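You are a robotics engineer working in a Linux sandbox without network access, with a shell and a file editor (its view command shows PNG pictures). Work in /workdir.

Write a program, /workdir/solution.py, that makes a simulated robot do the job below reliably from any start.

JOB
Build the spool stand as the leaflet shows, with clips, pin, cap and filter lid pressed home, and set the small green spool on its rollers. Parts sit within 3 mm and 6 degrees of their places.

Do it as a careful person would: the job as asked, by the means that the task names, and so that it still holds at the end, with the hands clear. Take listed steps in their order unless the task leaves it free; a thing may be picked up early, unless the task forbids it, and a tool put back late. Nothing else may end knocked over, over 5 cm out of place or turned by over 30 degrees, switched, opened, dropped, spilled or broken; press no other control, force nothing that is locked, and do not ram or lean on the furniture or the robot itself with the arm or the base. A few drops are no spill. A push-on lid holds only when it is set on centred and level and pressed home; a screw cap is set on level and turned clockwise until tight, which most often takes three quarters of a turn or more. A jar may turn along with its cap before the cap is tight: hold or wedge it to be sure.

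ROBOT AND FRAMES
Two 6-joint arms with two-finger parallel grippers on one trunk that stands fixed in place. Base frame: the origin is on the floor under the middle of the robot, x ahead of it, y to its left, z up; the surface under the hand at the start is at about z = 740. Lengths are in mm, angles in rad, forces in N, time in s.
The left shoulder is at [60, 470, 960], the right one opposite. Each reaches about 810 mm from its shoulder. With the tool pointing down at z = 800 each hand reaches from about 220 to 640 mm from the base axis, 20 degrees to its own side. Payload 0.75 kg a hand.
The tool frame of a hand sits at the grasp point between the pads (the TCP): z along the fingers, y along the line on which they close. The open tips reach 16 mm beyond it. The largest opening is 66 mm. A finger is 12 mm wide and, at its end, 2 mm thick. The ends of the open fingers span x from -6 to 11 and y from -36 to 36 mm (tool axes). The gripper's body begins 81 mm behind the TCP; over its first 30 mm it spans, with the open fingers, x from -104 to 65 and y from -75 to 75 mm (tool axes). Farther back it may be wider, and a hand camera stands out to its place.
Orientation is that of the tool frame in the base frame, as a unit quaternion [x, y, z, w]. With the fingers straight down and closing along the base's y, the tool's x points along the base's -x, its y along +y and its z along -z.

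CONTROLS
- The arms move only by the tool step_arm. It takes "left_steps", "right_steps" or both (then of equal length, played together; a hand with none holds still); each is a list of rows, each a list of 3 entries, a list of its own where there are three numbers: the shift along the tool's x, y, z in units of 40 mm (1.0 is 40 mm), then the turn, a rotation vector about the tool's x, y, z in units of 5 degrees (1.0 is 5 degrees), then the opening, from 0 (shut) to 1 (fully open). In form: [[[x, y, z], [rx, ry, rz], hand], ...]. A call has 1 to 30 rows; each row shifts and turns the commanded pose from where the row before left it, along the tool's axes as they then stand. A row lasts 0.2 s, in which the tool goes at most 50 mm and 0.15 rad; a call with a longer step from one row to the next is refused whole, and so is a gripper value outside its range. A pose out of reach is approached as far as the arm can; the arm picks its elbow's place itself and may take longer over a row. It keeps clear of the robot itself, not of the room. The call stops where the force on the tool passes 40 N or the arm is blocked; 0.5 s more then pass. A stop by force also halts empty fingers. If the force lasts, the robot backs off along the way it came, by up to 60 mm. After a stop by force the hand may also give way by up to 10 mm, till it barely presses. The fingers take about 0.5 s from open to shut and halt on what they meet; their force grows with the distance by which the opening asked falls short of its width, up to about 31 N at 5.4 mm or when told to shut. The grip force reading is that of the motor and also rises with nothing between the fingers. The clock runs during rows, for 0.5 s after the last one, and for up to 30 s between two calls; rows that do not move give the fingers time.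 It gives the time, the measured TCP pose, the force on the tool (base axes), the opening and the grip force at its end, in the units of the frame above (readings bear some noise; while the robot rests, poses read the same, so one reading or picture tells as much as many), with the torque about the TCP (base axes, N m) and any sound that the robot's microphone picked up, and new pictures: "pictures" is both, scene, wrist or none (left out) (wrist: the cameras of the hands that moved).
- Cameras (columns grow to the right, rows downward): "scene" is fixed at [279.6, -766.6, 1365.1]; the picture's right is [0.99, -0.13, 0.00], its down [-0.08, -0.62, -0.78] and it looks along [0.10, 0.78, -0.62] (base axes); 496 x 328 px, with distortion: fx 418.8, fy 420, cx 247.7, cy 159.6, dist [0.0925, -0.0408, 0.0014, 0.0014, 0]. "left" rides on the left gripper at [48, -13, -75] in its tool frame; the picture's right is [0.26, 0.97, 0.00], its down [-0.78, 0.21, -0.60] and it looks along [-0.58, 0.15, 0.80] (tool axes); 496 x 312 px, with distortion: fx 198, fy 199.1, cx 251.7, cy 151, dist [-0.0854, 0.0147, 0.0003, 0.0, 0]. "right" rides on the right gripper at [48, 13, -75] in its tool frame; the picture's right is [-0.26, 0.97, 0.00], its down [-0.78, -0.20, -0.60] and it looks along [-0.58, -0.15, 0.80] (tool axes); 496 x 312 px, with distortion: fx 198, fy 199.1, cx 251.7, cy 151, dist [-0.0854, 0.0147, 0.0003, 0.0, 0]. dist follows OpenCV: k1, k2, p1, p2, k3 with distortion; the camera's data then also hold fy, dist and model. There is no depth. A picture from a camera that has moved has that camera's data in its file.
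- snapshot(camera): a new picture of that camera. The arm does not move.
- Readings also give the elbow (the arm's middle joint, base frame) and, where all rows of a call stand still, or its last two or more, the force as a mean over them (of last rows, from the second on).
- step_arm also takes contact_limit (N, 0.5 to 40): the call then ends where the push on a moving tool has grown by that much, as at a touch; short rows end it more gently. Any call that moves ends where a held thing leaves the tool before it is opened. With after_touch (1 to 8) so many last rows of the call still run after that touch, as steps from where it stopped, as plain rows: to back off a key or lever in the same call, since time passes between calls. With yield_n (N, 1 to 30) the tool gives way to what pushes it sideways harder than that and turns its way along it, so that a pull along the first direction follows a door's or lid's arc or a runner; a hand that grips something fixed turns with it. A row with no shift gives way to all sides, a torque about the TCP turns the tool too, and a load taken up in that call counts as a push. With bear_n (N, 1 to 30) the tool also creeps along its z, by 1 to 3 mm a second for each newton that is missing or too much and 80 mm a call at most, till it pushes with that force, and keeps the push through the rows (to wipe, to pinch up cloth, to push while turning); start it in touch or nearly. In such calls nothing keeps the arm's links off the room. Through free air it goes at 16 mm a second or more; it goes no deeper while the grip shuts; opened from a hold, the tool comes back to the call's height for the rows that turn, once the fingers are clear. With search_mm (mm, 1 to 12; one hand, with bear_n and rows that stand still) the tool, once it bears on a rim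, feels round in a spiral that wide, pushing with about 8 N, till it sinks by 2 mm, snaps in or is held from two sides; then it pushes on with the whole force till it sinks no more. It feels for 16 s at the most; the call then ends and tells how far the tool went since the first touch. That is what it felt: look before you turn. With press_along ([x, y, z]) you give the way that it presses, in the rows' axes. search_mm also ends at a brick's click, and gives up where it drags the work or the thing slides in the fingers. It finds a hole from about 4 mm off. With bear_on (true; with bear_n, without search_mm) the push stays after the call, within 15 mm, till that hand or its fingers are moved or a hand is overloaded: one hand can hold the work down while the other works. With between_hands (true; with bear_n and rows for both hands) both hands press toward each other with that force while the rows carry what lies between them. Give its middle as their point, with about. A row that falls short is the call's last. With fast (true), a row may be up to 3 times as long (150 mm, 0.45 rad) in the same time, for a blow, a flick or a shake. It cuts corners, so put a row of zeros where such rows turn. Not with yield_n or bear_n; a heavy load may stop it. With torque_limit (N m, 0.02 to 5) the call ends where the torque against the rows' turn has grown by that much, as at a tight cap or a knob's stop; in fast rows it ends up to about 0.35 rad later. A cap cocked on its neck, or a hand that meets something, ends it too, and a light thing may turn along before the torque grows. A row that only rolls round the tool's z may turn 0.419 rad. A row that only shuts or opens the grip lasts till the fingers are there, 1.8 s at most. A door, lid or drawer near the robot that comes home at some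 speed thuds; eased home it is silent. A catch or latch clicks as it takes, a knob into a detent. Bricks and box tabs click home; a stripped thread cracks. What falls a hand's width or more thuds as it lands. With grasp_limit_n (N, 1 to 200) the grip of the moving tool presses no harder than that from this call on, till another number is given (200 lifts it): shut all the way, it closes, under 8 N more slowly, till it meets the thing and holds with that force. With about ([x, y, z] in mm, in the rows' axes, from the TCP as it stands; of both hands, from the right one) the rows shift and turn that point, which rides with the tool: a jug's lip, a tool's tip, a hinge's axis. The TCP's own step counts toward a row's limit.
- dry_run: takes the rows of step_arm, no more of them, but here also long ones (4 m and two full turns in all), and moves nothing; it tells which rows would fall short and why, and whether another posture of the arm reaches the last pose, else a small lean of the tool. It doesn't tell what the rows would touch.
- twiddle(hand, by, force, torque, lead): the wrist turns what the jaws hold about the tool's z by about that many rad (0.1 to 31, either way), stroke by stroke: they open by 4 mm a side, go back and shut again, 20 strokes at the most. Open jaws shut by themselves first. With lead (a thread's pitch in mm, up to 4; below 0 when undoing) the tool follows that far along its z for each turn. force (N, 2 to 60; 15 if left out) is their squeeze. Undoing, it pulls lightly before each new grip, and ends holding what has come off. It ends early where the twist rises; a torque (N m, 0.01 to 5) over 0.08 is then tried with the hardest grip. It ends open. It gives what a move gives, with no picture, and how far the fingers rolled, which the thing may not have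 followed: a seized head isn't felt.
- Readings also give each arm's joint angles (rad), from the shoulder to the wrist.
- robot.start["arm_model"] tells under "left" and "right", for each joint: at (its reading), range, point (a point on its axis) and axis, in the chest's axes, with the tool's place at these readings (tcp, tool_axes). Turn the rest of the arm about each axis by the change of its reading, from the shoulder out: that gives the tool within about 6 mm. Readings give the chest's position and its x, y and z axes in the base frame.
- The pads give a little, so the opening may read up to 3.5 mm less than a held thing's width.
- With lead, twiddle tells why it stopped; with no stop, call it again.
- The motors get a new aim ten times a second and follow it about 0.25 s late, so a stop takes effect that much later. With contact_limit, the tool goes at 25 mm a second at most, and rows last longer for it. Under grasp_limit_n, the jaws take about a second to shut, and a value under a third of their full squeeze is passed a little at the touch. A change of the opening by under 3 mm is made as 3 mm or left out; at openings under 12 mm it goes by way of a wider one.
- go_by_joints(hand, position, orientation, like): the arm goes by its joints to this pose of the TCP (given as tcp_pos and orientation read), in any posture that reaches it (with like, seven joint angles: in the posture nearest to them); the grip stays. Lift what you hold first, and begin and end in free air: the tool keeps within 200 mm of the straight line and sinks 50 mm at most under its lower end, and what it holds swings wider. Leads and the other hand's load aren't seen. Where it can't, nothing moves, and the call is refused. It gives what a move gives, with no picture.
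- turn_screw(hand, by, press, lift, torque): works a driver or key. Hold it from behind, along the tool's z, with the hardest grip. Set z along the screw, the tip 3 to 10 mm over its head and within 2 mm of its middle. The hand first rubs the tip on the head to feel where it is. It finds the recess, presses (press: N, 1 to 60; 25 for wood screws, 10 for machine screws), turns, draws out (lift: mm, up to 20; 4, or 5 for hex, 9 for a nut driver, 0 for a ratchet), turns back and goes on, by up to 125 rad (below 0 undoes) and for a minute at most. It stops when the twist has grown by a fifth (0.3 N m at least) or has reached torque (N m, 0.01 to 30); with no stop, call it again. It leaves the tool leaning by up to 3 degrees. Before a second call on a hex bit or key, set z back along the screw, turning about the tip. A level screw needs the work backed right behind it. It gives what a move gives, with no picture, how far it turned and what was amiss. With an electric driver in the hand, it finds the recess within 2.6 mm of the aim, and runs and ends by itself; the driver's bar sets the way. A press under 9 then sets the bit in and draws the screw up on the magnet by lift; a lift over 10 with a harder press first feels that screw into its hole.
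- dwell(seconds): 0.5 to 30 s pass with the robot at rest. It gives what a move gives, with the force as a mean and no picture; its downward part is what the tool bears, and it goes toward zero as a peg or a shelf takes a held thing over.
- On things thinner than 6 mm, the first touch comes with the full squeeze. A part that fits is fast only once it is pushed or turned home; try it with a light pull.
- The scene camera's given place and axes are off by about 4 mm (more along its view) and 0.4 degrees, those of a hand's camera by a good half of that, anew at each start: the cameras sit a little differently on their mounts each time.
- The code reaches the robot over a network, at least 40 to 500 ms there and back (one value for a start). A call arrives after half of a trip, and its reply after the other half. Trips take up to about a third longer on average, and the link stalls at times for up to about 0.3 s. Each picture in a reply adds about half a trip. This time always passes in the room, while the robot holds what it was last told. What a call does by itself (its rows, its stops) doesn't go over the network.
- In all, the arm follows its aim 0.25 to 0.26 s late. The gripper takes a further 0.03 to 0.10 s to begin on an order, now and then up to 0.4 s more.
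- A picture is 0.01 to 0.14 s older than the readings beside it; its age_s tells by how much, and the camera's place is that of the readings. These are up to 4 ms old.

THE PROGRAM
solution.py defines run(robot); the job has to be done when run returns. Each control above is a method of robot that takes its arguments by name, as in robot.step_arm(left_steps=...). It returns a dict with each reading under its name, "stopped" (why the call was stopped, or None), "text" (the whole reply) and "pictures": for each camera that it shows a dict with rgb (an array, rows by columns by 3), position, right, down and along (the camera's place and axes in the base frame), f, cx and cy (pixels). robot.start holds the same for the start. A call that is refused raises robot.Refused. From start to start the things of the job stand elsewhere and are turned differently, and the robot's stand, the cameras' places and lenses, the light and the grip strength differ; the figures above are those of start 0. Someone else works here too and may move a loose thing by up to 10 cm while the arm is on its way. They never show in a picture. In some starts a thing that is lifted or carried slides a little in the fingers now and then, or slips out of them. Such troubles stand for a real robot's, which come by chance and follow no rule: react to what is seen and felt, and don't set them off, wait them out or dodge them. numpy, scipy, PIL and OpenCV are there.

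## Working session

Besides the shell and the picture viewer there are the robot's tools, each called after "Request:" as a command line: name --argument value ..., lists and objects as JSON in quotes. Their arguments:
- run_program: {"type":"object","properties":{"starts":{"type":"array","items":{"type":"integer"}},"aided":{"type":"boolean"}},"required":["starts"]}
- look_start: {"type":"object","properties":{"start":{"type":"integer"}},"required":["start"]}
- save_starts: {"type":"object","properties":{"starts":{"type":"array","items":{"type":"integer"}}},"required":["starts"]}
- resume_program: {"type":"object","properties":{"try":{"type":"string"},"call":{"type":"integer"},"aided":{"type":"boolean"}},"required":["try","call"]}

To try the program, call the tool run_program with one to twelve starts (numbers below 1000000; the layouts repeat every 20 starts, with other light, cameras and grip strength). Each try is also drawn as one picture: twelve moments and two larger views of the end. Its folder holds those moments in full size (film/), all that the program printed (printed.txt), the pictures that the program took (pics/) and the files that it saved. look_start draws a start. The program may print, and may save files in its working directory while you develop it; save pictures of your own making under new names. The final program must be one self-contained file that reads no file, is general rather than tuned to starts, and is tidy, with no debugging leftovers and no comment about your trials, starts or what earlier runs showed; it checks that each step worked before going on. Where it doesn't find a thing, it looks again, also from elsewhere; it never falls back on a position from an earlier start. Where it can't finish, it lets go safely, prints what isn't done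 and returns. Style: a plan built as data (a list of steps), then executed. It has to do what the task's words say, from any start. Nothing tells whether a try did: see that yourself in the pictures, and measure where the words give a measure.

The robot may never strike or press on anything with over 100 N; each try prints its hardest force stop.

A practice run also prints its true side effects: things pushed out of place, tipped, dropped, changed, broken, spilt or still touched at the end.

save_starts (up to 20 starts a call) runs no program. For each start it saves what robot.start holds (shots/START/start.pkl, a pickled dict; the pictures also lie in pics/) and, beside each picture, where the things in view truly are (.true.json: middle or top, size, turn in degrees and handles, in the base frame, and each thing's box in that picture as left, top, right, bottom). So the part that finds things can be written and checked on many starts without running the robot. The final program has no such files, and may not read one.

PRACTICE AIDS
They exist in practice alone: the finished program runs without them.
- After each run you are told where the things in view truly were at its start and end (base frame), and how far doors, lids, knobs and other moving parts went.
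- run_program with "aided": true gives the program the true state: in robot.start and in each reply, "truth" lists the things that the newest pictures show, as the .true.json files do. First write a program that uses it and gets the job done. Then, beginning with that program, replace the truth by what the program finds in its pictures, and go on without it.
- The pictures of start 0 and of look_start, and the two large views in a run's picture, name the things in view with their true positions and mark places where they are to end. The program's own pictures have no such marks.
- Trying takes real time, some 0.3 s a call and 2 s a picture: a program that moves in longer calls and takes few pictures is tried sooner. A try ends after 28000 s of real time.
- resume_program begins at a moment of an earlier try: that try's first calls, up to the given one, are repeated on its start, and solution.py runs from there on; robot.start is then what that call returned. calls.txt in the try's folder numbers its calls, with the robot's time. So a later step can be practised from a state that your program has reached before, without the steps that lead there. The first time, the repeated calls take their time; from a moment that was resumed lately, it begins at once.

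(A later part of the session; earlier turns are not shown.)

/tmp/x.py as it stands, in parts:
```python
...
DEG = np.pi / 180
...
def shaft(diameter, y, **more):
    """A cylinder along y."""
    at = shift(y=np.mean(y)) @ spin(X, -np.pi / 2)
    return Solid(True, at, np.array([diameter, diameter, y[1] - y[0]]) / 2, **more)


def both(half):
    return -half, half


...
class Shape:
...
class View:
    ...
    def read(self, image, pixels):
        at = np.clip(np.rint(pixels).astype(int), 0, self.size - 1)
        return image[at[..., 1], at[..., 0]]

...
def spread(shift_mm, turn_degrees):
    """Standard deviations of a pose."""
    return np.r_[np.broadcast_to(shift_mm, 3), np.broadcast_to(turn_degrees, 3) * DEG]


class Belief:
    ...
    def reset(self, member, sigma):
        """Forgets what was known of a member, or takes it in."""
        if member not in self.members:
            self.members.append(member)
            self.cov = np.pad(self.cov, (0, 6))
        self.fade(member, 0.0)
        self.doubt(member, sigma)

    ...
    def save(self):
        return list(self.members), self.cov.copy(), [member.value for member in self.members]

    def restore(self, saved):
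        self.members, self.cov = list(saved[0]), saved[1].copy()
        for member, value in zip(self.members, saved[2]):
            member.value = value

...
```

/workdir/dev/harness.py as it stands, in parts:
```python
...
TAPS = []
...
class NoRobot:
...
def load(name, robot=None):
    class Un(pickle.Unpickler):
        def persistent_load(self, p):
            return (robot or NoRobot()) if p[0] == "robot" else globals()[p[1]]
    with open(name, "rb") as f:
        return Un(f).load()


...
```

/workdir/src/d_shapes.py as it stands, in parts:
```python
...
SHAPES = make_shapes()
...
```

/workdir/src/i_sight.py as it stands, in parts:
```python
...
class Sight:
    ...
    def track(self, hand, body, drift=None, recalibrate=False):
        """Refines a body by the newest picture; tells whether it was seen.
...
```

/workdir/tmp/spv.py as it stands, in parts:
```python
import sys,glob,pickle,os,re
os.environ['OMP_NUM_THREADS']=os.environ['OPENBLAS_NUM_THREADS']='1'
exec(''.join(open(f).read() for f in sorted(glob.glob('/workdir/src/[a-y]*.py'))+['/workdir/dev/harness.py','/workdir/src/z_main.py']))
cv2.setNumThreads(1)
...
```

```bash
cd /workdir && cat > tmp/spl.py <<'EOF'
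import sys,glob,pickle,os,re
os.environ['OMP_NUM_THREADS']=os.environ['OPENBLAS_NUM_THREADS']='1'
exec(''.join(open(f).read() for f in sorted(glob.glob('/workdir/src/[a-y]*.py'))+['/workdir/dev/harness.py','/workdir/src/z_main.py']))
cv2.setNumThreads(1)
def sp(d=140,a=19.5,b=22.5,w=128): return Shape("green", [shaft(d, (a, b), colour="black"), shaft(d, (-b, -a), colour="black"), shaft(w, both(a), edges="none")])
V=[eval('dict(%s)'%a) for a in sys.argv[1:]]
def job(f):
    shop=load(f);TAPS[:]=[NoRobot()];hand=shop.hands[shop.working]
    body=[b for b in shop.sight.bodies if b.kind=='spool'][0];v0=body.value;saved=shop.belief.save();out=[]
    s=1 if hand.side=='left' else -1
    def rep(v):
        a=v[:3,1]*np.sign(v[1,1]);return s*v[1,3],s*a[0]/DEG,s*a[2]/DEG,v[0,3]-v0[0,3],v[2,3]-v0[2,3]
    out.append((*rep(v0),hand.opening/10))
    for k in V:
        SHAPES['spool']=sp(**k)
        shop.belief.reset(body,spread(2,1.5))
        ok=shop.sight.track(hand,body)
        out.append((*rep(body.value),shop.sight.worth) if ok else [np.nan]*6);shop.belief.restore(saved)
    return np.array(out)
from multiprocessing import Pool
fs=sorted(glob.glob('/workdir/runs/083*/v*_spool_load.pkl')+glob.glob('/workdir/runs/074*/v*_spool_load.pkl'))
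A=np.array(Pool(2).map(job,fs))
np.set_printoptions(precision=2)
print(len(A),'y, yaw, roll(+ = y axis tips toward +z), dx, dz, worth')
for i,k in enumerate(['was']+V): print(np.nanmean(A[:,i],0),np.nanstd(A[:,i],0),k)
EOF
time python3 tmp/spl.py "" "a=20" "a=19" "b=22" "b=23" "d=141" "d=139" "w=124" "w=132"; python3 - <<'EOF'
import pickle,cv2,glob,numpy as np
R=pickle.load(open('/workdir/runs/083_start601/replies.pkl','rb'))
print([t for t in R[0]['truth'] if 'green' in t['name']])
fs=[sorted(glob.glob(f'/workdir/runs/083_start{r}/v*spool_load.jpg'))[0] for r in (601,615)]
cv2.imwrite('/workdir/tmp/mont.png',np.hstack([cv2.resize(cv2.imread(f)[150:,230:730],None,fx=1.6,fy=1.6,interpolation=cv2.INTER_CUBIC) for f in fs]))
EOF
```

```text
44 y, yaw, roll(+ = y axis tips toward +z), dx, dz, worth
[-0.45  0.    0.09  0.    0.    4.47] [0.39 0.17 0.45 0.   0.   0.02] was
[-0.95 -0.02  0.59  0.11 -0.16  0.89] [0.6  0.19 0.64 0.29 0.4  0.08] {}
[-1.22 -0.16  0.79  0.05 -0.31  0.9 ] [0.68 0.19 0.68 0.25 0.55 0.06] {'a': 20}
[-0.89  0.04  0.49  0.25 -0.36  0.9 ] [0.54 0.19 0.58 0.29 0.31 0.07] {'a': 19}
[-1.44  0.1   0.85  0.89 -1.14  0.78] [0.82 0.2  0.82 0.46 0.56 0.09] {'b': 22}
[-0.33 -0.12  0.19 -0.63  0.9   0.93] [0.61 0.17 0.67 0.3  0.36 0.09] {'b': 23}
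[-0.89  0.07  0.56  0.01  0.4   0.86] [0.6  0.24 0.67 0.48 0.38 0.08] {'d': 141}
[-0.92 -0.09  0.53  0.16 -0.69  0.91] [0.63 0.19 0.67 0.28 0.4  0.07] {'d': 139}
[-0.8   0.01  0.46  0.08 -0.04  0.86] [0.56 0.18 0.62 0.3  0.33 0.1 ] {'w': 124}
[-1.25 -0.1   0.85  0.17 -0.31  0.93] [0.68 0.19 0.71 0.27 0.33 0.05] {'w': 132}
[{'name': 'small green spool', 'centre': [480.0, 434.0, 814.0], 'size': [140.0, 45.0, 140.0], 'yaw': -85.0, 'tilt': 1, 'foot_top_z': [742.0, 886.0]}]
real	0m56.860s
user	1m45.713s
sys	0m0.315s
```

View /workdir/tmp/mont.png

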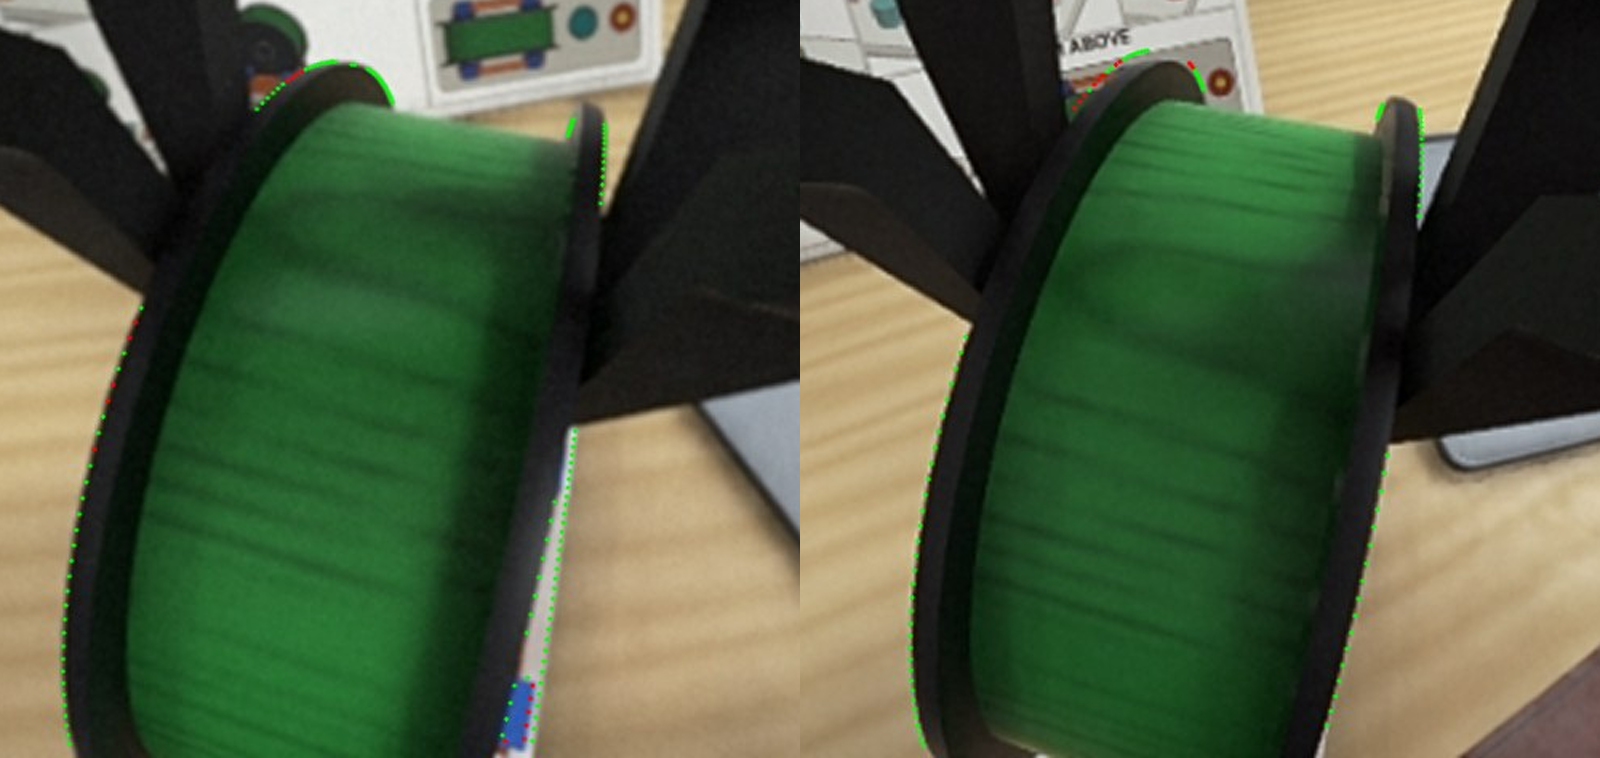

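```bash
cd /workdir && time python3 tmp/spl.py "b=23" "b=23.3" "b=23.6" "b=23,w=131" "b=23,w=134" "b=23,d=139" "b=23,d=138" "b=23.3,d=139,w=131"  "b=23,a=19" "b=23,a=20" "b=23,a=20,w=131" "b=23.3,a=19,w=131" "b=23,a=18.5,w=131"
```

```text
44 y, yaw, roll(+ = y axis tips toward +z), dx, dz, worth
[-0.45  0.    0.09  0.    0.    4.47] [0.39 0.17 0.45 0.   0.   0.02] was
[-0.33 -0.12  0.19 -0.63  0.9   0.93] [0.61 0.17 0.67 0.3  0.36 0.09] {'b': 23}
[ 0.1  -0.16 -0.1  -1.1   1.48  0.94] [0.63 0.21 0.68 0.25 0.4  0.06] {'b': 23.3}
[ 0.48 -0.22 -0.37 -1.54  2.05  0.94] [0.65 0.21 0.7  0.27 0.48 0.06] {'b': 23.6}
[-0.37 -0.13  0.23 -0.65  0.84  0.94] [0.69 0.21 0.71 0.26 0.34 0.06] {'b': 23, 'w': 131}
[-0.5  -0.18  0.32 -0.62  0.73  0.96] [0.69 0.2  0.73 0.26 0.4  0.05] {'b': 23, 'w': 134}
[-0.23 -0.17  0.08 -0.57  0.44  0.93] [0.63 0.19 0.69 0.27 0.4  0.06] {'b': 23, 'd': 139}
[-0.09 -0.19 -0.07 -0.49 -0.04  0.92] [0.66 0.2  0.72 0.29 0.41 0.07] {'b': 23, 'd': 138}
[ 0.22 -0.19 -0.24 -0.99  1.02  0.94] [0.66 0.19 0.72 0.26 0.45 0.05] {'b': 23.3, 'd': 139, 'w': 131}
[-0.25 -0.05  0.07 -0.59  0.56  0.93] [0.67 0.22 0.68 0.25 0.37 0.07] {'b': 23, 'a': 19}
[-0.51 -0.21  0.34 -0.72  0.83  0.89] [0.72 0.22 0.73 0.36 0.58 0.08] {'b': 23, 'a': 20}
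[-0.53 -0.23  0.36 -0.7   0.81  0.92] [0.69 0.21 0.72 0.29 0.5  0.05] {'b': 23, 'a': 20, 'w': 131}
[ 0.12 -0.12 -0.17 -1.03  1.22  0.95] [0.65 0.21 0.69 0.22 0.4  0.06] {'b': 23.3, 'a': 19, 'w': 131}
[-0.37 -0.07  0.18 -0.56  0.53  0.88] [0.71 0.22 0.71 0.25 0.4  0.06] {'b': 23, 'a': 18.5, 'w': 131}
real	1m0.071s
user	1m49.293s
sys	0m0.168s
```

```bash
cd /workdir && ls src old | head -80 && wc -l src/* && cat build.sh && cat src/m_fit*
```

```text
old:
dev_vis.py
final_047.py
final_067.py
final_070.py
final_075.py
final_082.py
final_pre_wrap.py
solution_046.py
src_029
src_032
src_035
src_038
src_046
src_057
src_065
src_069
src_075
src_082
src_a
src_b
src_v0

src:
a_head.py
b_colour.py
c_solid.py
d_shapes.py
e_view.py
f_arm.py
g_belief.py
h_hand.py
i_sight.py
j_ground.py
k_plan.py
l_shop.py
m_fit.py
z_main.py
    86 src/a_head.py
    33 src/b_colour.py
   162 src/c_solid.py
    55 src/d_shapes.py
   224 src/e_view.py
    60 src/f_arm.py
   120 src/g_belief.py
   192 src/h_hand.py
   250 src/i_sight.py
    73 src/j_ground.py
   133 src/k_plan.py
   328 src/l_shop.py
   489 src/m_fit.py
    57 src/z_main.py
  2262 total
#!/bin/bash
# build.sh [experiment.py | final]
cd /workdir
if [ "$1" = final ]; then cat src/[a-z]*.py | grep -v '# dev$' > solution.py
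else cat src/[a-y]*.py dev/harness.py src/z_main.py $1 > solution.py; fi
python3 -c "import ast;ast.parse(open('solution.py').read())" && wc -l solution.py
# ---------------------------------------------------------------- fitting one part

PLAY = spread((0.4, 0.3, 0.3), (1.5, 0.3, 0.3))
IN_SOCKET, ON_ROLLERS = spread((0.4, 0.4, 2), (2.5, 2.5, 1.5)), spread((0.5, 3, 1), (0.3, 0.3, 3))
# Offsets of successive tries: along the camera's view, in which a held part's place is least sure, and across it.
ASIDE = [(0, 0), (0, 0), (1.5, 0), (-1.5, 0), (0, 0), (0, 1.3), (0, -1.3), (3, 0), (-3, 0),
         (1.8, 1.3), (-1.8, -1.3), (1.8, -1.3), (-1.8, 1.3), (0, 0)]
BERTHS = [(x, y) for x in (65, 90) for y in both(24)]


class Fitting:
    """One attempt at one step: a part is chosen, fetched, put in its place, and checked."""

    def __init__(self, shop, step, attempt):
        self.shop, self.sight, self.belief = shop, shop.sight, shop.belief
        self.step, self.part, self.attempt = step, step.part, attempt
        self.hand = self.body = self.grip = self.hold = self.seat = self.origin = None
        self.bed, self.aside, self.slant, self.spare = shop.base, (0, 0), -step.slant, JOINT_SPARE
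        self.unseen, self.sure = 0, True

    def run(self, candidates):
        self.choose(candidates)
        self.approach()
        try:
            self.pick()
            self.bring()
            self.insert()
        except (Trouble, self.hand.robot.Refused):
            self.put_back()
            raise
        self.let_go(self.shop.base)
        self.look_after()
        if self.step.tamp and not self.hand.snapped:
            self.tamp()
        self.check()

    def hindrance(self, hand, T, opening, body):
        """A price for working in this pose, rising as the hand nears things or the ends of its reach."""
        if not all(within_reach(hand.side, pose_, self.spare) for pose_ in (T, raised(T, 30), drawn_back(T, 30))):
            return np.inf
        if carry(T, GRIPPER_BODY)[:, 2].min() < TRAY_Z + 14 or drawn_back(T, HAND_LENGTH)[0, 3] < TRUNK_X - 40:
            return np.inf
        q, room = joints_for(hand.side, T), self.shop.clearance(hand, T, opening, body)
        return max(0, 12 - room) ** 2 / 2 + 25 * max(0, 0.9 - q[2]) + 1.5 * abs(q[5]) + overhang(T) / 5

    def seat_price(self, hand, T, grip, body):
        return self.hindrance(hand, T, grip.width + 8, body) + 0.4 * (np.pi - tilt(T)) / DEG

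    def grips(self, body):
        return self.part.grips if body.upright else self.part.steep_grips

    def seats(self, body):
        return self.part.seats(self.step.place)

    def ways(self, hand, body):
        """Each way for a hand to take a body to its place, with its price first."""
        seats = self.seats(body)
        for grip in self.grips(body):
            prices = {}
            for held, price in grip.holds():
                price += self.hindrance(hand, body.pose @ held, grip.opening, body)
                for seat in seats if np.isfinite(price) else []:
                    T = self.shop.base.pose @ seat @ held
                    key = tuple(np.round(T.ravel(), 2))
                    if key not in prices:
                        prices[key] = self.seat_price(hand, T, grip, body)
                    if np.isfinite(prices[key]):
                        yield price + prices[key], hand, body, grip, held, seat

    def choose(self, candidates):
        candidates = [body for body in candidates if body.carrier is self.shop.base] or candidates
        for body in candidates:
            body.value = min((body.value @ spin(Y, roll * DEG) for roll in self.part.rolls), key=tilt)
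        for self.spare in np.outer((1, 0.6, 0.3), JOINT_SPARE):
            ways = [way for hand in self.shop.hands.values() for body in candidates for way in self.ways(hand, body)]
            if ways:
                break
        else:
            raise Trouble("no hand reaches both the part and its place")
        self.spare = 0.6 * self.spare
        _, self.hand, self.body, self.grip, self.hold, self.seat = min(ways, key=lambda way: way[0])
        price = min(way[0] for way in ways)  # dev
        log('==', self.step.name, self.hand.side, 'price %.0f lean %.0f/%.0f' % (price, np.arccos(-(self.body.pose @ self.hold)[2, 2]) / DEG, np.arccos(-(self.seat @ self.hold)[2, 2]) / DEG) + '*' * (self.grip is not self.part.grips[0]))  # dev
        self.shop.use(self.hand.side)

    def spot(self, sees):
        """Whether the part is seen in the newest picture, or else from other sides, from where the hand comes back."""
        hand, here = self.hand, self.hand.pose
        if sees():
            return True
        seen = any(self.shop.look_at(hand, self.body.position[:2], 160, swing) and sees() for swing in (30, -30))
        log('spot', seen); shot(self.shop, hand, self.body.kind + '_spot', True)  # dev
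        self.shop.travel(hand, here, here[2, 3])
        return seen

    def sees_loose(self):
        hand, body = self.hand, self.body
        seen = self.sight.track(hand, body, STRAYED)
        return (not seen or body.kind == "clip") and self.sight.relocate(hand, body) or seen

    def sees_seated(self):
        self.sight.track(self.hand, self.shop.base, NUDGED)
        return self.sight.track_seated(self.hand, self.body, inverse(self.shop.base.pose) @ self.place(),
                                       ON_ROLLERS if self.step.within else IN_SOCKET)

    def approach(self):
        """Goes over the part and makes sure from close by that it is there as believed."""
        hand, body, expected = self.hand, self.body, self.body.pose
        hand.grip, T = self.grip.opening, drawn_back(expected @ self.hold, 50)
        self.shop.travel(hand, lifted(hand.side, T, T[2, 3]), T[2, 3], look=True)
        seen = self.spot(self.sees_loose if body.carrier is None else self.sees_seated)
        off = gap(expected, body.pose)
        log('hover', seen, '%.2f' % self.sight.worth, fmt(off)); shot(self.shop, hand, body.kind + '_hover', True)  # dev
        if not seen:
            self.lose()
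        round_ = body.kind not in SYMMETRY and body.upright
        if not seen or np.linalg.norm(off[:2]) > 7 or (abs(off[5]) > 8 * DEG and not round_):
            raise Trouble("the part is not as it was")
        if round_:
            self.hold = spin(Z, -off[5]) @ self.hold
            self.seat = self.seat @ spin(Z, off[5])

    def lose(self):
        self.shop.forget(self.body)
        self.sight.fallen.add(self.part.kind)

    def pick(self):
        hand, body = self.hand, self.body
        self.origin = body.kind, body.pose
        hand.go(drawn_back(body.pose @ self.hold, 25), body.pose @ self.hold, speed=80, look=True)
        if not self.sight.track(hand, body, STRAYED) and self.sight.missing(hand, body):
            raise Trouble("the part is no longer there")
        log('around', self.sight.worth > 0, '%.2f' % self.sight.worth, fmt(gap(hand.pose, body.pose @ self.hold))); shot(self.shop, hand, body.kind + '_around', True)  # dev
        hand.settle(body.pose @ self.hold, 1.3)
        if np.linalg.norm(gap(hand.pose, body.pose @ self.hold)[:3]) > 6:
            raise Trouble("the fingers do not get round the part")
        hand.set_grip(0, look=True)
        self.belief.doubt(body, spread((1.0, 1.0, 0.2), (0.7, 0.7, 1.5)))
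        self.sight.track(hand, body, NUDGED)
        log('shut', hand.opening, hand.reply[hand.side + '_finger_force'], self.sight.worth > 0, '%.2f' % self.sight.worth, fmt(gap(hand.pose, body.pose @ self.hold))); shot(self.shop, hand, body.kind + '_shut', True)  # dev
        self.expect_held()
        if body.kind != "holder":
            self.sight.vacated.append((body.position, body.shape.radius + 15))
        self.origin, body.kind = (body.kind, body.pose), self.part.kind
        self.belief.hand_over(body, hand)
        self.belief.doubt(body, spread(0.3, 1.0))
        hand.go(raised(hand.pose, 30), speed=80, free=False)
        self.expect_held()

    def expect_held(self):
        if not self.grip.fills(self.hand):
            raise Trouble("the part is not in the fingers")

    def place(self):
        """The part's place in the room, as the part that it rides on stands now."""
        place, guide = self.bed.pose @ self.seat, self.nearest(self.step.rides_on)
        if guide is None:
            return place
        return pose((guide.pose @ inverse(self.shop.seats[guide]) @ self.seat)[:3, 3], place[:3, :3])

    def nearest(self, kind):
        """The part of this kind in the stand that is nearest to the seat, if there is any."""
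        fitted = [body for body in self.shop.seats if body.kind == kind]
        return min(fitted, key=lambda body: np.linalg.norm((body.value - self.seat)[:3, 3]), default=None)

    def in_guide(self):
        return self.step.rides_on and self.height() < self.step.mouth - 2

    def goal(self, height, along=0.0, slant=0.0):
        """The tool's pose with the part this high above its place; a slant lowers the end that lies along."""
        T = self.place() @ shift(along) @ spin(Y, slant * DEG) @ inverse(self.body.value)
        return shift(*carry(spin(Z, heading(T)), (*self.aside, height))) @ T

    def entry(self, height):
        """The goal on the way in, on which a slanted part keeps its low corner clear of the seat's end."""
        return self.goal(height, -0.8 * self.slant, self.slant)

    def height(self):
        return self.body.position[2] - self.place()[2, 3]

    def sight_seat(self):
        """Tracks the base and the guide in the newest picture."""
        self.expect_held()
        self.belief.doubt(self.shop.base, spread((0.2, 0.2, 0), (0, 0, 0.1)))
        self.sight.track(self.hand, self.shop.base, NUDGED)
        worths = [self.sight.worth]  # dev
        if self.step.rides_on:
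            guide = self.nearest(self.step.rides_on)
            self.belief.doubt(guide, PLAY / 2)
            self.sight.track(self.hand, guide)
            worths += [self.sight.worth]  # dev
        log('seat', ' '.join('%.2f' % w for w in worths), fmt(gap(self.place(), self.body.pose))); shot(self.shop, self.hand, self.body.kind + '_seat', True)  # dev

    def sight_load(self):
        """Tracks the held part in the newest picture; a part that stays out of sight needs a new grip."""
        self.belief.doubt(self.body, spread((0.1, 0.03, 0.05), (0.1, 0.3, 0.1)))
        self.unseen = 0 if self.sight.track_load(self.hand, self.body) else self.unseen + 1
        log('load %.2f' % self.sight.worth, fmt(gap(inverse(self.hold), self.body.value))); shot(self.shop, self.hand, self.body.kind + '_load', True)  # dev
        if self.unseen > 4 or self.shop.clearance(self.hand, self.goal(self.step.end), self.grip.width, self.body) < 0:
            raise Trouble("the part has shifted in the fingers")

    def above(self):
        return lifted(self.hand.side, self.goal(0), self.goal(self.step.mouth + 32)[2, 3])

    def carry_over(self):
        """Takes the part over its seat, turned another way if it is held so that the planned one has become hard."""
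        def price(seat):
            T = self.shop.base.pose @ seat @ inverse(self.body.value)
            return self.seat_price(self.hand, T, self.grip, self.body)

        seat = min([self.seat] + self.part.seats(self.step.place), key=lambda way: price(way) - 30 * (way is self.seat))
        if price(seat) > 250:
            raise Trouble("the place cannot be reached with the part held like this")
        if seat is not self.seat: log('reseat %.0f -> %.0f' % (price(self.seat), price(seat)))  # dev
        self.seat = seat
        self.shop.use(self.hand.side)
        self.shop.travel(self.hand, self.above(), self.above()[2, 3], look=True)
        self.expect_held()

    def bring(self):
        """Carries the part over its seat, and follows the base if that has been moved meanwhile."""
        self.carry_over()
        self.shop.see_base(self.hand)
        if self.shop.working != self.hand.side or self.astray():
            self.carry_over()

    def astray(self):
        off = gap(self.hand.pose, self.above())
        return np.linalg.norm(off[:2]) > 15 or np.linalg.norm(off[3:]) > 8 * DEG

    def aim(self):
        """From over the seat: looks at the seat and the part, and moves on until the part hangs right."""
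        for _ in range(3):
            self.sight_seat()
            self.sight_load()
            if not self.astray():
                return
            self.carry_over()

    def insert(self):
        """Puts the part home, aiming anew whenever it catches; one that keeps wedging in its slot is left to drop."""
        step, presses = self.step, 0
        for retries, self.aside in enumerate(ASIDE):
            if self.enter() and self.lower():
                if not step.press or self.press() or step.tamp and self.sure:
                    return
                presses += 1
            if self.in_guide() and self.unjam() or step.press and self.ease():
                return
            if step.slant and retries and self.height() < step.mouth - 8:
                return
            self.back_off()
            if presses == 4:
                break
        raise Trouble("the part does not go home")

    def unjam(self):
        """Lets a canted part right itself in its seat, lest it lift its guide; tells whether it then goes home."""
        self.hand.slacken()
        self.body.value = inverse(self.hand.pose) @ pose(self.body.position, self.place()[:3, :3])
        log('slack', self.hand.opening, fmt(gap(self.place(), self.body.pose)), self.hand.force, notes(self.hand))  # dev
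        return self.lower() and self.press()

    def ease(self):
        """Stops pushing and lifts a little; tells whether the part snapped in just then, and if so lowers it again."""
        if self.in_guide():
            self.work_free()
        else:
            self.hand.go(raised(self.hand.pose, 6), speed=30, free=False)
        log('ease', fmt(gap(self.place(), self.body.pose)), self.hand.force, notes(self.hand))  # dev
        if self.hand.snapped:
            self.hand.go(self.goal(-1), speed=30, free=False)
        return self.hand.snapped

    def work_free(self):
        """Lifts the part in its guide, setting it down and slackening anew whenever the stand comes up with it."""
        hand, low, lift = self.hand, self.hand.pose, 6
        for _ in range(7):
            hand.go(raised(low, lift), speed=30, look=True, free=False)
            log('lift', '%.1f' % (hand.position[2] - low[2, 3]))  # dev
            if not hand.snapped and self.axle_rise() > 2.4:
                hand.go(low, speed=30, free=False)
                hand.slacken()
            elif hand.snapped or hand.position[2] > low[2, 3] + 6:
                return
            else:
                lift += 3

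    def axle_rise(self):
        """How far the newest picture shows the roller's end under the seat to be lifted."""
        roller, spot, saved = self.nearest("roller"), self.seat[:3, 3], self.belief.save()
        seat, out = roller.value, (spot - roller.value[:3, 3]) * (1, 1, 0)
        tipping = np.r_[Z, np.cross(out, Z) / (out @ out)] / 2
        doubt = np.vstack([np.diag(spread((0.5, 1, 0.2), 0.3)), 6 * tipping])
        self.sight.track(self.hand, self.shop.base, NUDGED)
        self.sight.best_fit(self.hand, roller, [(nudge(seat, 3 * tipping), {roller: doubt})])
        rise = (carry(roller.value @ inverse(seat), spot) - spot)[2]
        log('tipped', 'roller', '%.1f' % rise, '%.2f' % self.sight.worth)  # dev
        self.belief.restore(saved)
        return rise

    def back_off(self):
        hand = self.hand
        hand.go(self.entry(self.step.mouth + 7), self.above(), speed=80, look=not hand.adrift, free=not hand.adrift)
        if hand.adrift:
            hand.resync()
            hand.go(self.above(), look=True)

    def sink(self, goal, height, gate):
        """Sends the part down to a height, pushing if it stops just short of the gate; tells whether it passed that."""
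        for push, short in ((0, np.inf), (5, 2.5)):
            if 0 < self.height() - gate < short and not self.hand.snapped:
                self.hand.go(goal(self.height() - 2.5 if push else height), speed=30, push=push, free=False)
                log('try', '%.1f' % gate, fmt(gap(self.place(), self.body.pose)), self.hand.force, notes(self.hand))  # dev
                self.expect_held()
        return self.hand.snapped or self.height() < gate

    def enter(self):
        """Lowers the part past its seat's mouth; a slanted one slides to the end to get its other corner in."""
        def at_end(height):
            return self.goal(height, 0.5 * self.slant, self.slant)

        def elbow_bend(slant):
            return min(joints_for(hand.side, self.goal(step.mouth, slant=slant))[2], 0.7)

        hand, step = self.hand, self.step
        self.aim()
        self.slant = max((-self.slant, self.slant), key=elbow_bend)
        hand.go(self.entry(step.mouth + 7), speed=60, look=True)
        self.sight_seat()
        gate = max(step.mouth - 3.5, step.tight + 2)
        hand.settle(self.entry(step.mouth + 5), (0.8, 0.8, 3))
        log('aim', fmt(gap(self.entry(0), hand.pose)))  # dev
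        if step.seek:
            return self.seek(gate)
        entered = self.sink(self.entry, step.mouth - 5.5, gate)
        if entered and self.slant:
            hand.go(at_end(step.mouth - 6), speed=15, free=False)
            return self.sink(at_end, step.mouth - 12, step.mouth - 9)
        return entered

    def seek(self, gate):
        """Sets the part on the mouth of its seat and, unless it drops in at once, feels round for the way in."""
        self.hand.go(self.goal(self.step.mouth - 4), speed=30, free=False)
        log('try', '%.1f' % gate, fmt(gap(self.place(), self.body.pose)), self.hand.force, notes(self.hand))  # dev
        self.sure = self.height() < gate or self.hand.feel_round(self.step.seek)
        log('search', self.sure, '%.1f' % gate, fmt(gap(self.place(), self.body.pose)), self.hand.force, notes(self.hand))  # dev
        self.expect_held()
        return self.hand.snapped or self.height() < gate

    def centre(self, height):
        """Over a seat with play, which will not guide the part, brings it to rest right over its place."""
        if self.step.within and height > self.step.end:
            self.hand.settle(self.goal(height), (self.step.within / 2, self.step.within / 2, 3))

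    def lower(self):
        """Takes the part down in stages to where it rests, gets tight or is let go; tells whether it got there."""
        stages = 1 + int(max(self.height() - self.step.end, 0) / 10)
        for height in np.linspace(self.height(), self.step.end, stages + 1)[1:]:
            self.centre(height)
            if not self.sink(self.goal, height - 1.5, height + 2.5):
                return False
        return True

    def bear_down(self, goal, height, force):
        """Pushes harder and harder, till a snap is heard or the fingers slide past; tells whether it snapped."""
        for push in np.arange(8, force + 1, 6):
            if not self.hand.snapped and height() > -6:
                self.hand.go(goal(height() - 2), speed=30, push=push, free=False)
                log('press', push, fmt(gap(goal(0), self.hand.pose)), self.hand.force, notes(self.hand))  # dev
        return self.hand.snapped

    def press(self):
        self.bear_down(self.goal, self.height, self.step.press)
        self.expect_held()
        return self.hand.snapped

    def tamp(self):
        """Presses a part that stands loose in its seat home with the shut finger tips, as upright as they can."""
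        def goal(height, lean):
            tips = hold(spot + height * Z, heading(hand.pose) + np.pi, lean)
            return tips @ shift(np.clip(-35 * lean, -3, 3))

        hand, top = self.hand, self.body.shape.high[2] * Z
        spot = np.r_[carry(self.body.pose, top)[:2], carry(self.place(), top)[2]]
        leans = [lean * DEG for lean in range(0, 46, 3) if within_reach(hand.side, goal(0, lean * DEG))]
        if not leans or self.body.pose[2, 2] < np.cos(7 * DEG):
            raise Trouble("the part does not stand upright in its seat")
        over = partial(goal, lean=leans[0])
        hand.go(over(35), speed=80, free=not hand.adrift)
        hand.set_grip(0)
        hand.resync()
        hand.settle(over(self.step.tight + 7), 1.2)
        hand.go(over(self.step.tight - 2), speed=30, free=False)
        log('tamp', fmt(gap(over(0), hand.pose)))  # dev
        self.bear_down(over, lambda: gap(over(0), hand.pose)[2], self.step.tamp)
        hand.go(over(15), speed=60, free=False)
        hand.grip = self.grip.opening
        hand.go(over(35), speed=60, look=True)
        self.look_after()

    def let_go(self, carrier):
        hand = self.hand
        if self.body.carrier is hand:
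            self.belief.hand_over(self.body, carrier)
        hand.go(hand.pose, free=False)
        hand.set_grip(max(self.grip.width + min(self.grip.room, 12), hand.grip))
        hand.go(drawn_back(hand.pose, 45), speed=80, look=True, free=False)

    def put_back(self):
        """Takes a part that is still in the fingers back to where it came from, and into its rest there."""
        hand, body, (kind, place) = self.hand, self.body, self.origin
        if body.carrier is hand and self.grip.fills(hand):
            self.step = Step("part back in its rest", self.part, (0, 0, 0), max(self.step.mouth, 13), within=2)
            self.bed, self.seat, self.aside = Body(None, place), np.eye(4), (0, 0)
            self.shop.use(hand.side)
            self.shop.travel(hand, self.above(), 900.0)
            with suppress(Trouble):
                for self.aside in ASIDE:
                    self.centre(self.step.mouth + 4)
                    if self.lower():
                        break
        lost, body.kind = not self.grip.fills(hand), kind
        self.let_go(None)
        if lost:
            self.lose()

    def look_after(self):
        """Tracks the part that has been left in its seat, from its side if a slant would not show end-on."""
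        hand, body = self.hand, self.body
        self.shop.use(hand.side)
        body.value = inverse(self.shop.base.pose) @ raised(self.place(), 0 if hand.snapped else self.step.tight)
        if body.kind in ASKEW:
            across = wrap(heading(body.pose) + np.pi / 2 - bearing(hand.side, body.position), np.pi) / DEG
            hand.grip = FULL_OPENING
            self.shop.look_at(hand, body.position[:2], 170, np.clip(across, -50, 50))
        self.unseen = int(not (self.sees_seated() if hand.snapped else self.spot(self.sees_seated)))
        log('left', not self.unseen, '%.2f' % self.sight.worth, fmt(gap(self.seat, body.value)), 'snapped' * hand.snapped); shot(self.shop, hand, body.kind + '_left', True)  # dev

    def check(self):
        """Makes sure that the part sits in its place; from then on it counts as part of the stand."""
        hand, body, step = self.hand, self.body, self.step
        if step.press and not hand.snapped:
            raise Trouble("the part has not snapped home")
        if not hand.snapped and self.unseen:
            self.lose()
            raise Trouble("the part is not to be seen in its place")
        if not hand.snapped and self.height() > 3:
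            raise Trouble("the part stands proud of its place")
        ends = (body.value - self.seat)[1, 3] + np.array(both(0.75 * NOTCH_X)) * body.value[0, 1]
        if step.within and np.abs(ends).max() > step.within + 0.12 * self.attempt:
            raise Trouble("the part sits off its middle")
        self.shop.seats[body] = body.value = self.seat
        self.belief.reset(body, PLAY)


class LayingOut(Fitting):
    """A toppled part is laid on the base, turned so that a steeply leaning hand has room to take it from there."""

    def run(self, candidates):
        self.choose(candidates)
        self.approach()
        try:
            self.pick()
            self.origin = self.body.kind, self.shop.base.pose @ self.seat
        finally:
            self.put_back()
        self.shop.laid_out = self.body
        self.belief.doubt(self.body, spread((3, 3, 0.5), (1, 1, 3)))
        self.shop.review(self.hand, self.body.position[:2])

    def grips(self, body):
        return self.part.flat_grips

    def seats(self, body):
        def price(seat):
            lying = Body(body.kind, self.shop.base.pose @ seat)
            ways = (way for taker in self.shop.hands.values() for way in onward.ways(taker, lying))
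            return min((way[0] for way in ways), default=np.inf)

        onward = Fitting(self.shop, self.step, self.attempt)
        nearest = max(TOPPLED[body.kind], key=lambda attitude: attitude[2, :3] @ body.pose[2, :3])
        level = nearest @ shift(*-body.shape.middle)
        height = -carry(level, body.shape.corners)[:, 2].min()
        seats = [flat(*berth, height, yaw * DEG) @ level for berth in BERTHS for yaw in range(0, 360, 45)]
        prices = [price(seat) for seat in seats]
        return [seat for seat, cost in zip(seats, prices) if cost < min(prices) + 25]
```

```bash
cd /workdir && cat src/k_plan* && grep -n "spool\|SPOOL" -i src/*.py | head -60
```

```text
# ---------------------------------------------------------------- the plan

TIPS = np.array([5.4, 0.0, 15.3])


def hold(point, yaw, lean=0.0):
    """The tool's pose with the middle of its finger tips at a point."""
    return shift(*point) @ downward(yaw, lean) @ shift(*-TIPS)


@dataclass
class Grip:
    """A way to hold a part: its width there, how high the finger tips stay, and the tool's angles in degrees.

    The tips may be shifted along the part's x, and go deeper along the tool's z; the fingers open wider by room.
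    """
    width: float
    tips: float
    yaws: tuple = range(0, 360, 20)
    shifts: tuple = (0,)
    price: float = 0.0
    leans: tuple = range(-10, 41, 5)
    rolls: tuple = (0,)
    deeper: float = 0.0
    room: float = 22.0

    @property
    def opening(self):
        return min(self.width + self.room, FULL_OPENING)

    def fills(self, hand):
        return not hand.lost and 0.65 * self.width - 1 < hand.opening < self.width + 2.5

    def holds(self):
        """Poses of the tool in the part's frame, each with a price."""
        return [(spin(Y, roll * DEG) @ hold((x, 0, self.tips), yaw * DEG, lean * DEG) @ shift(z=self.deeper),
                 self.price + 0.1 * abs(lean) + 0.3 * abs(x))
                for yaw in self.yaws for lean in self.leans for x in self.shifts for roll in self.rolls]


@dataclass
class Part:
    """A kind of part: the side on which it is laid out, its grips, and how it may be rolled in its seat.

    Once toppled, it is put in with one of the steep grips; the flat ones serve to lay it out for that.
    """
    kind: str
    side: str
    grips: list
    steep_grips: list = ()
    flat_grips: list = ()
    rolls: tuple = (0,)
    stored_as: str = None

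    @property
    def kinds(self):
        return self.kind, self.stored_as

    def seats(self, place):
        """The equivalent poses of the part in its place on the base."""
        return [flat(*place, yaw * DEG) @ spin(Y, roll * DEG)
                for yaw in range(0, 360, SYMMETRY.get(self.kind, 20)) for roll in self.rolls]


LENGTHWISE, CROSSWISE, ALL_ROUND = (0, 180), (90, 270), range(0, 360, 15)
STEEP, FLAT = range(-55, -24, 5), (-110, -100, -90, -80, -70, 70, 80, 90, 100, 110)
CHEEK = Part("cheek", "left", [Grip(7.6, 33, LENGTHWISE, (0, -12, 12))],
             [Grip(7.1, 41, CROSSWISE, both(46), leans=STEEP, room=6)],
             [Grip(52, 0, CROSSWISE, (-26,), leans=FLAT, rolls=(90,), deeper=2, room=14),
              Grip(7.1, 42, CROSSWISE, both(46), price=10, leans=FLAT, deeper=2, room=6)])
ROLLER = Part("roller", "left", [Grip(22, -6, CROSSWISE)], rolls=range(-30, 31, 5))
CLIP = Part("clip", "right", [Grip(14, 13.5, LENGTHWISE), Grip(17.6, 17, CROSSWISE, price=12)],
            *[[Grip(width, 18, yaws, leans=leans, deeper=2, room=12)
               for width, yaws in ((14, LENGTHWISE), (17.6, CROSSWISE))] for leans in (STEEP, FLAT)])
POT = Part("pot", "right", [Grip(30, 20)])
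WAD = Part("wad", "right", [Grip(22, 21)])
LID = Part("lid", "right", [Grip(36, 5)])
PIN = Part("pin", "right", [Grip(8, 17)], stored_as="holder")
PULLEY = Part("pulley", "right", [Grip(32, 2.5)])
CAP = Part("cap", "right", [Grip(16, 4.5)])
SPOOL = Part("spool", "left", [Grip(45, 30, LENGTHWISE)],
             [Grip(52, 0, CROSSWISE, (44,), leans=(-90, -80, 80, 90), rolls=ALL_ROUND[::2], deeper=-7, room=14)],
             rolls=ALL_ROUND)


@dataclass(eq=False)
class Step:
    """One part and its place on the base, with heights above that place.

    At its mouth it first meets its seat, and at fall it is let go. From tight on it has to be pressed: with up to
    press newtons while it is held, and then with up to tamp from above. With a slant (degrees), one corner goes first;
    with seek, the hand feels round that far for a narrow mouth. A seat with play has to be met within so many mm.
    """
    name: str
    part: Part
    place: tuple
    mouth: float
    tight: float = 0.0
    press: float = 0.0
    tamp: float = 0.0
    fall: float = 0.0
    slant: float = 0.0
    seek: float = 0.0
    within: float = 0.0
    rides_on: str = None

    @property
    def end(self):
        return self.tight + self.fall


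PLAN = [
    *[Step("cheek in its slot", CHEEK, (CRADLE_X, y, -14), 18.3, slant=5) for y in both(SLOT_Y)],
    *[Step("roller in its notches", ROLLER, (CRADLE_X + x, 0, 20.7), 31) for x in both(NOTCH_X)],
    *[Step("clip over an axle", CLIP, (CRADLE_X + x, y, 26), 12, tight=3, press=26, rides_on="cheek")
      for x in both(NOTCH_X) for y in both(SLOT_Y)],
    Step("filter pot in its hole", POT, (POT_X, 0, -14), 14),
    Step("wad in the pot", WAD, (POT_X, 0, -4), 24, fall=13),
    Step("lid on the pot", LID, (POT_X, 0, 14), 6, tight=0.5, press=14, tamp=32, seek=3),
    Step("pin in its hole", PIN, (PIN_X, 0, -14), 14, tight=6.5, press=14, tamp=32, seek=3),
    Step("pulley on the pin", PULLEY, (PIN_X, 0, 0), 26, fall=3, seek=3),
    Step("cap on the pin", CAP, (PIN_X, 0, 15.5), 10, tight=5, press=14, tamp=32),
    Step("spool on the rollers", SPOOL, (CRADLE_X, 0, 92.2), 22, within=1.5),
]

KIT = Counter(step.part.kind for step in PLAN)

# Where a hand looks: x and y (toward its own side), the camera's height, and its swing in degrees.
SURVEY = [(420, 0, 300, 0), (420, 0, 220, 40), (400, 0, 200, -35),
          (430, 300, 260, 0), (460, 300, 250, 40), (430, 300, 240, -40)]
SEARCH = [(x, y, 230, swing) for swing in (15, -35) for x in (340, 490) for y in (0, 150, 300, 450)]


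src/a_head.py:1:"""Builds the spool stand with two arms, guided by the hand cameras.
src/d_shapes.py:42:        "spool": Shape("green", [shaft(140, (19.5, 22.5), colour="black"), shaft(140, (-22.5, -19.5), colour="black"),
src/d_shapes.py:48:SYMMETRY = {"base": 360, "cheek": 180, "roller": 180, "clip": 180, "spool": 180, "holder": 90}
src/d_shapes.py:51:           "spool": [spin(X, angle * DEG) for angle in (90, 70)]}
src/k_plan.py:81:SPOOL = Part("spool", "left", [Grip(45, 30, LENGTHWISE)],
src/k_plan.py:123:    Step("spool on the rollers", SPOOL, (CRADLE_X, 0, 92.2), 22, within=1.5),
src/l_shop.py:3:FAMILIES = (("cheek",), ("roller",), ("spool",), ("clip",), ("pot", "lid"), ("wad", "cap"), ("pulley",), ("holder",))
src/l_shop.py:139:        """Takes a picture of a point of the table, from above the spool's height if that might stand anywhere."""
src/l_shop.py:140:        lowest = TABLE_Z if self.sight.of_kind("spool") else ABOVE_ALL_Z
src/l_shop.py:184:                drift = SHOVED if body.kind == "spool" else STRAYED
src/z_main.py:53:        print("The spool stand is built and the spool is on its rollers.")
```

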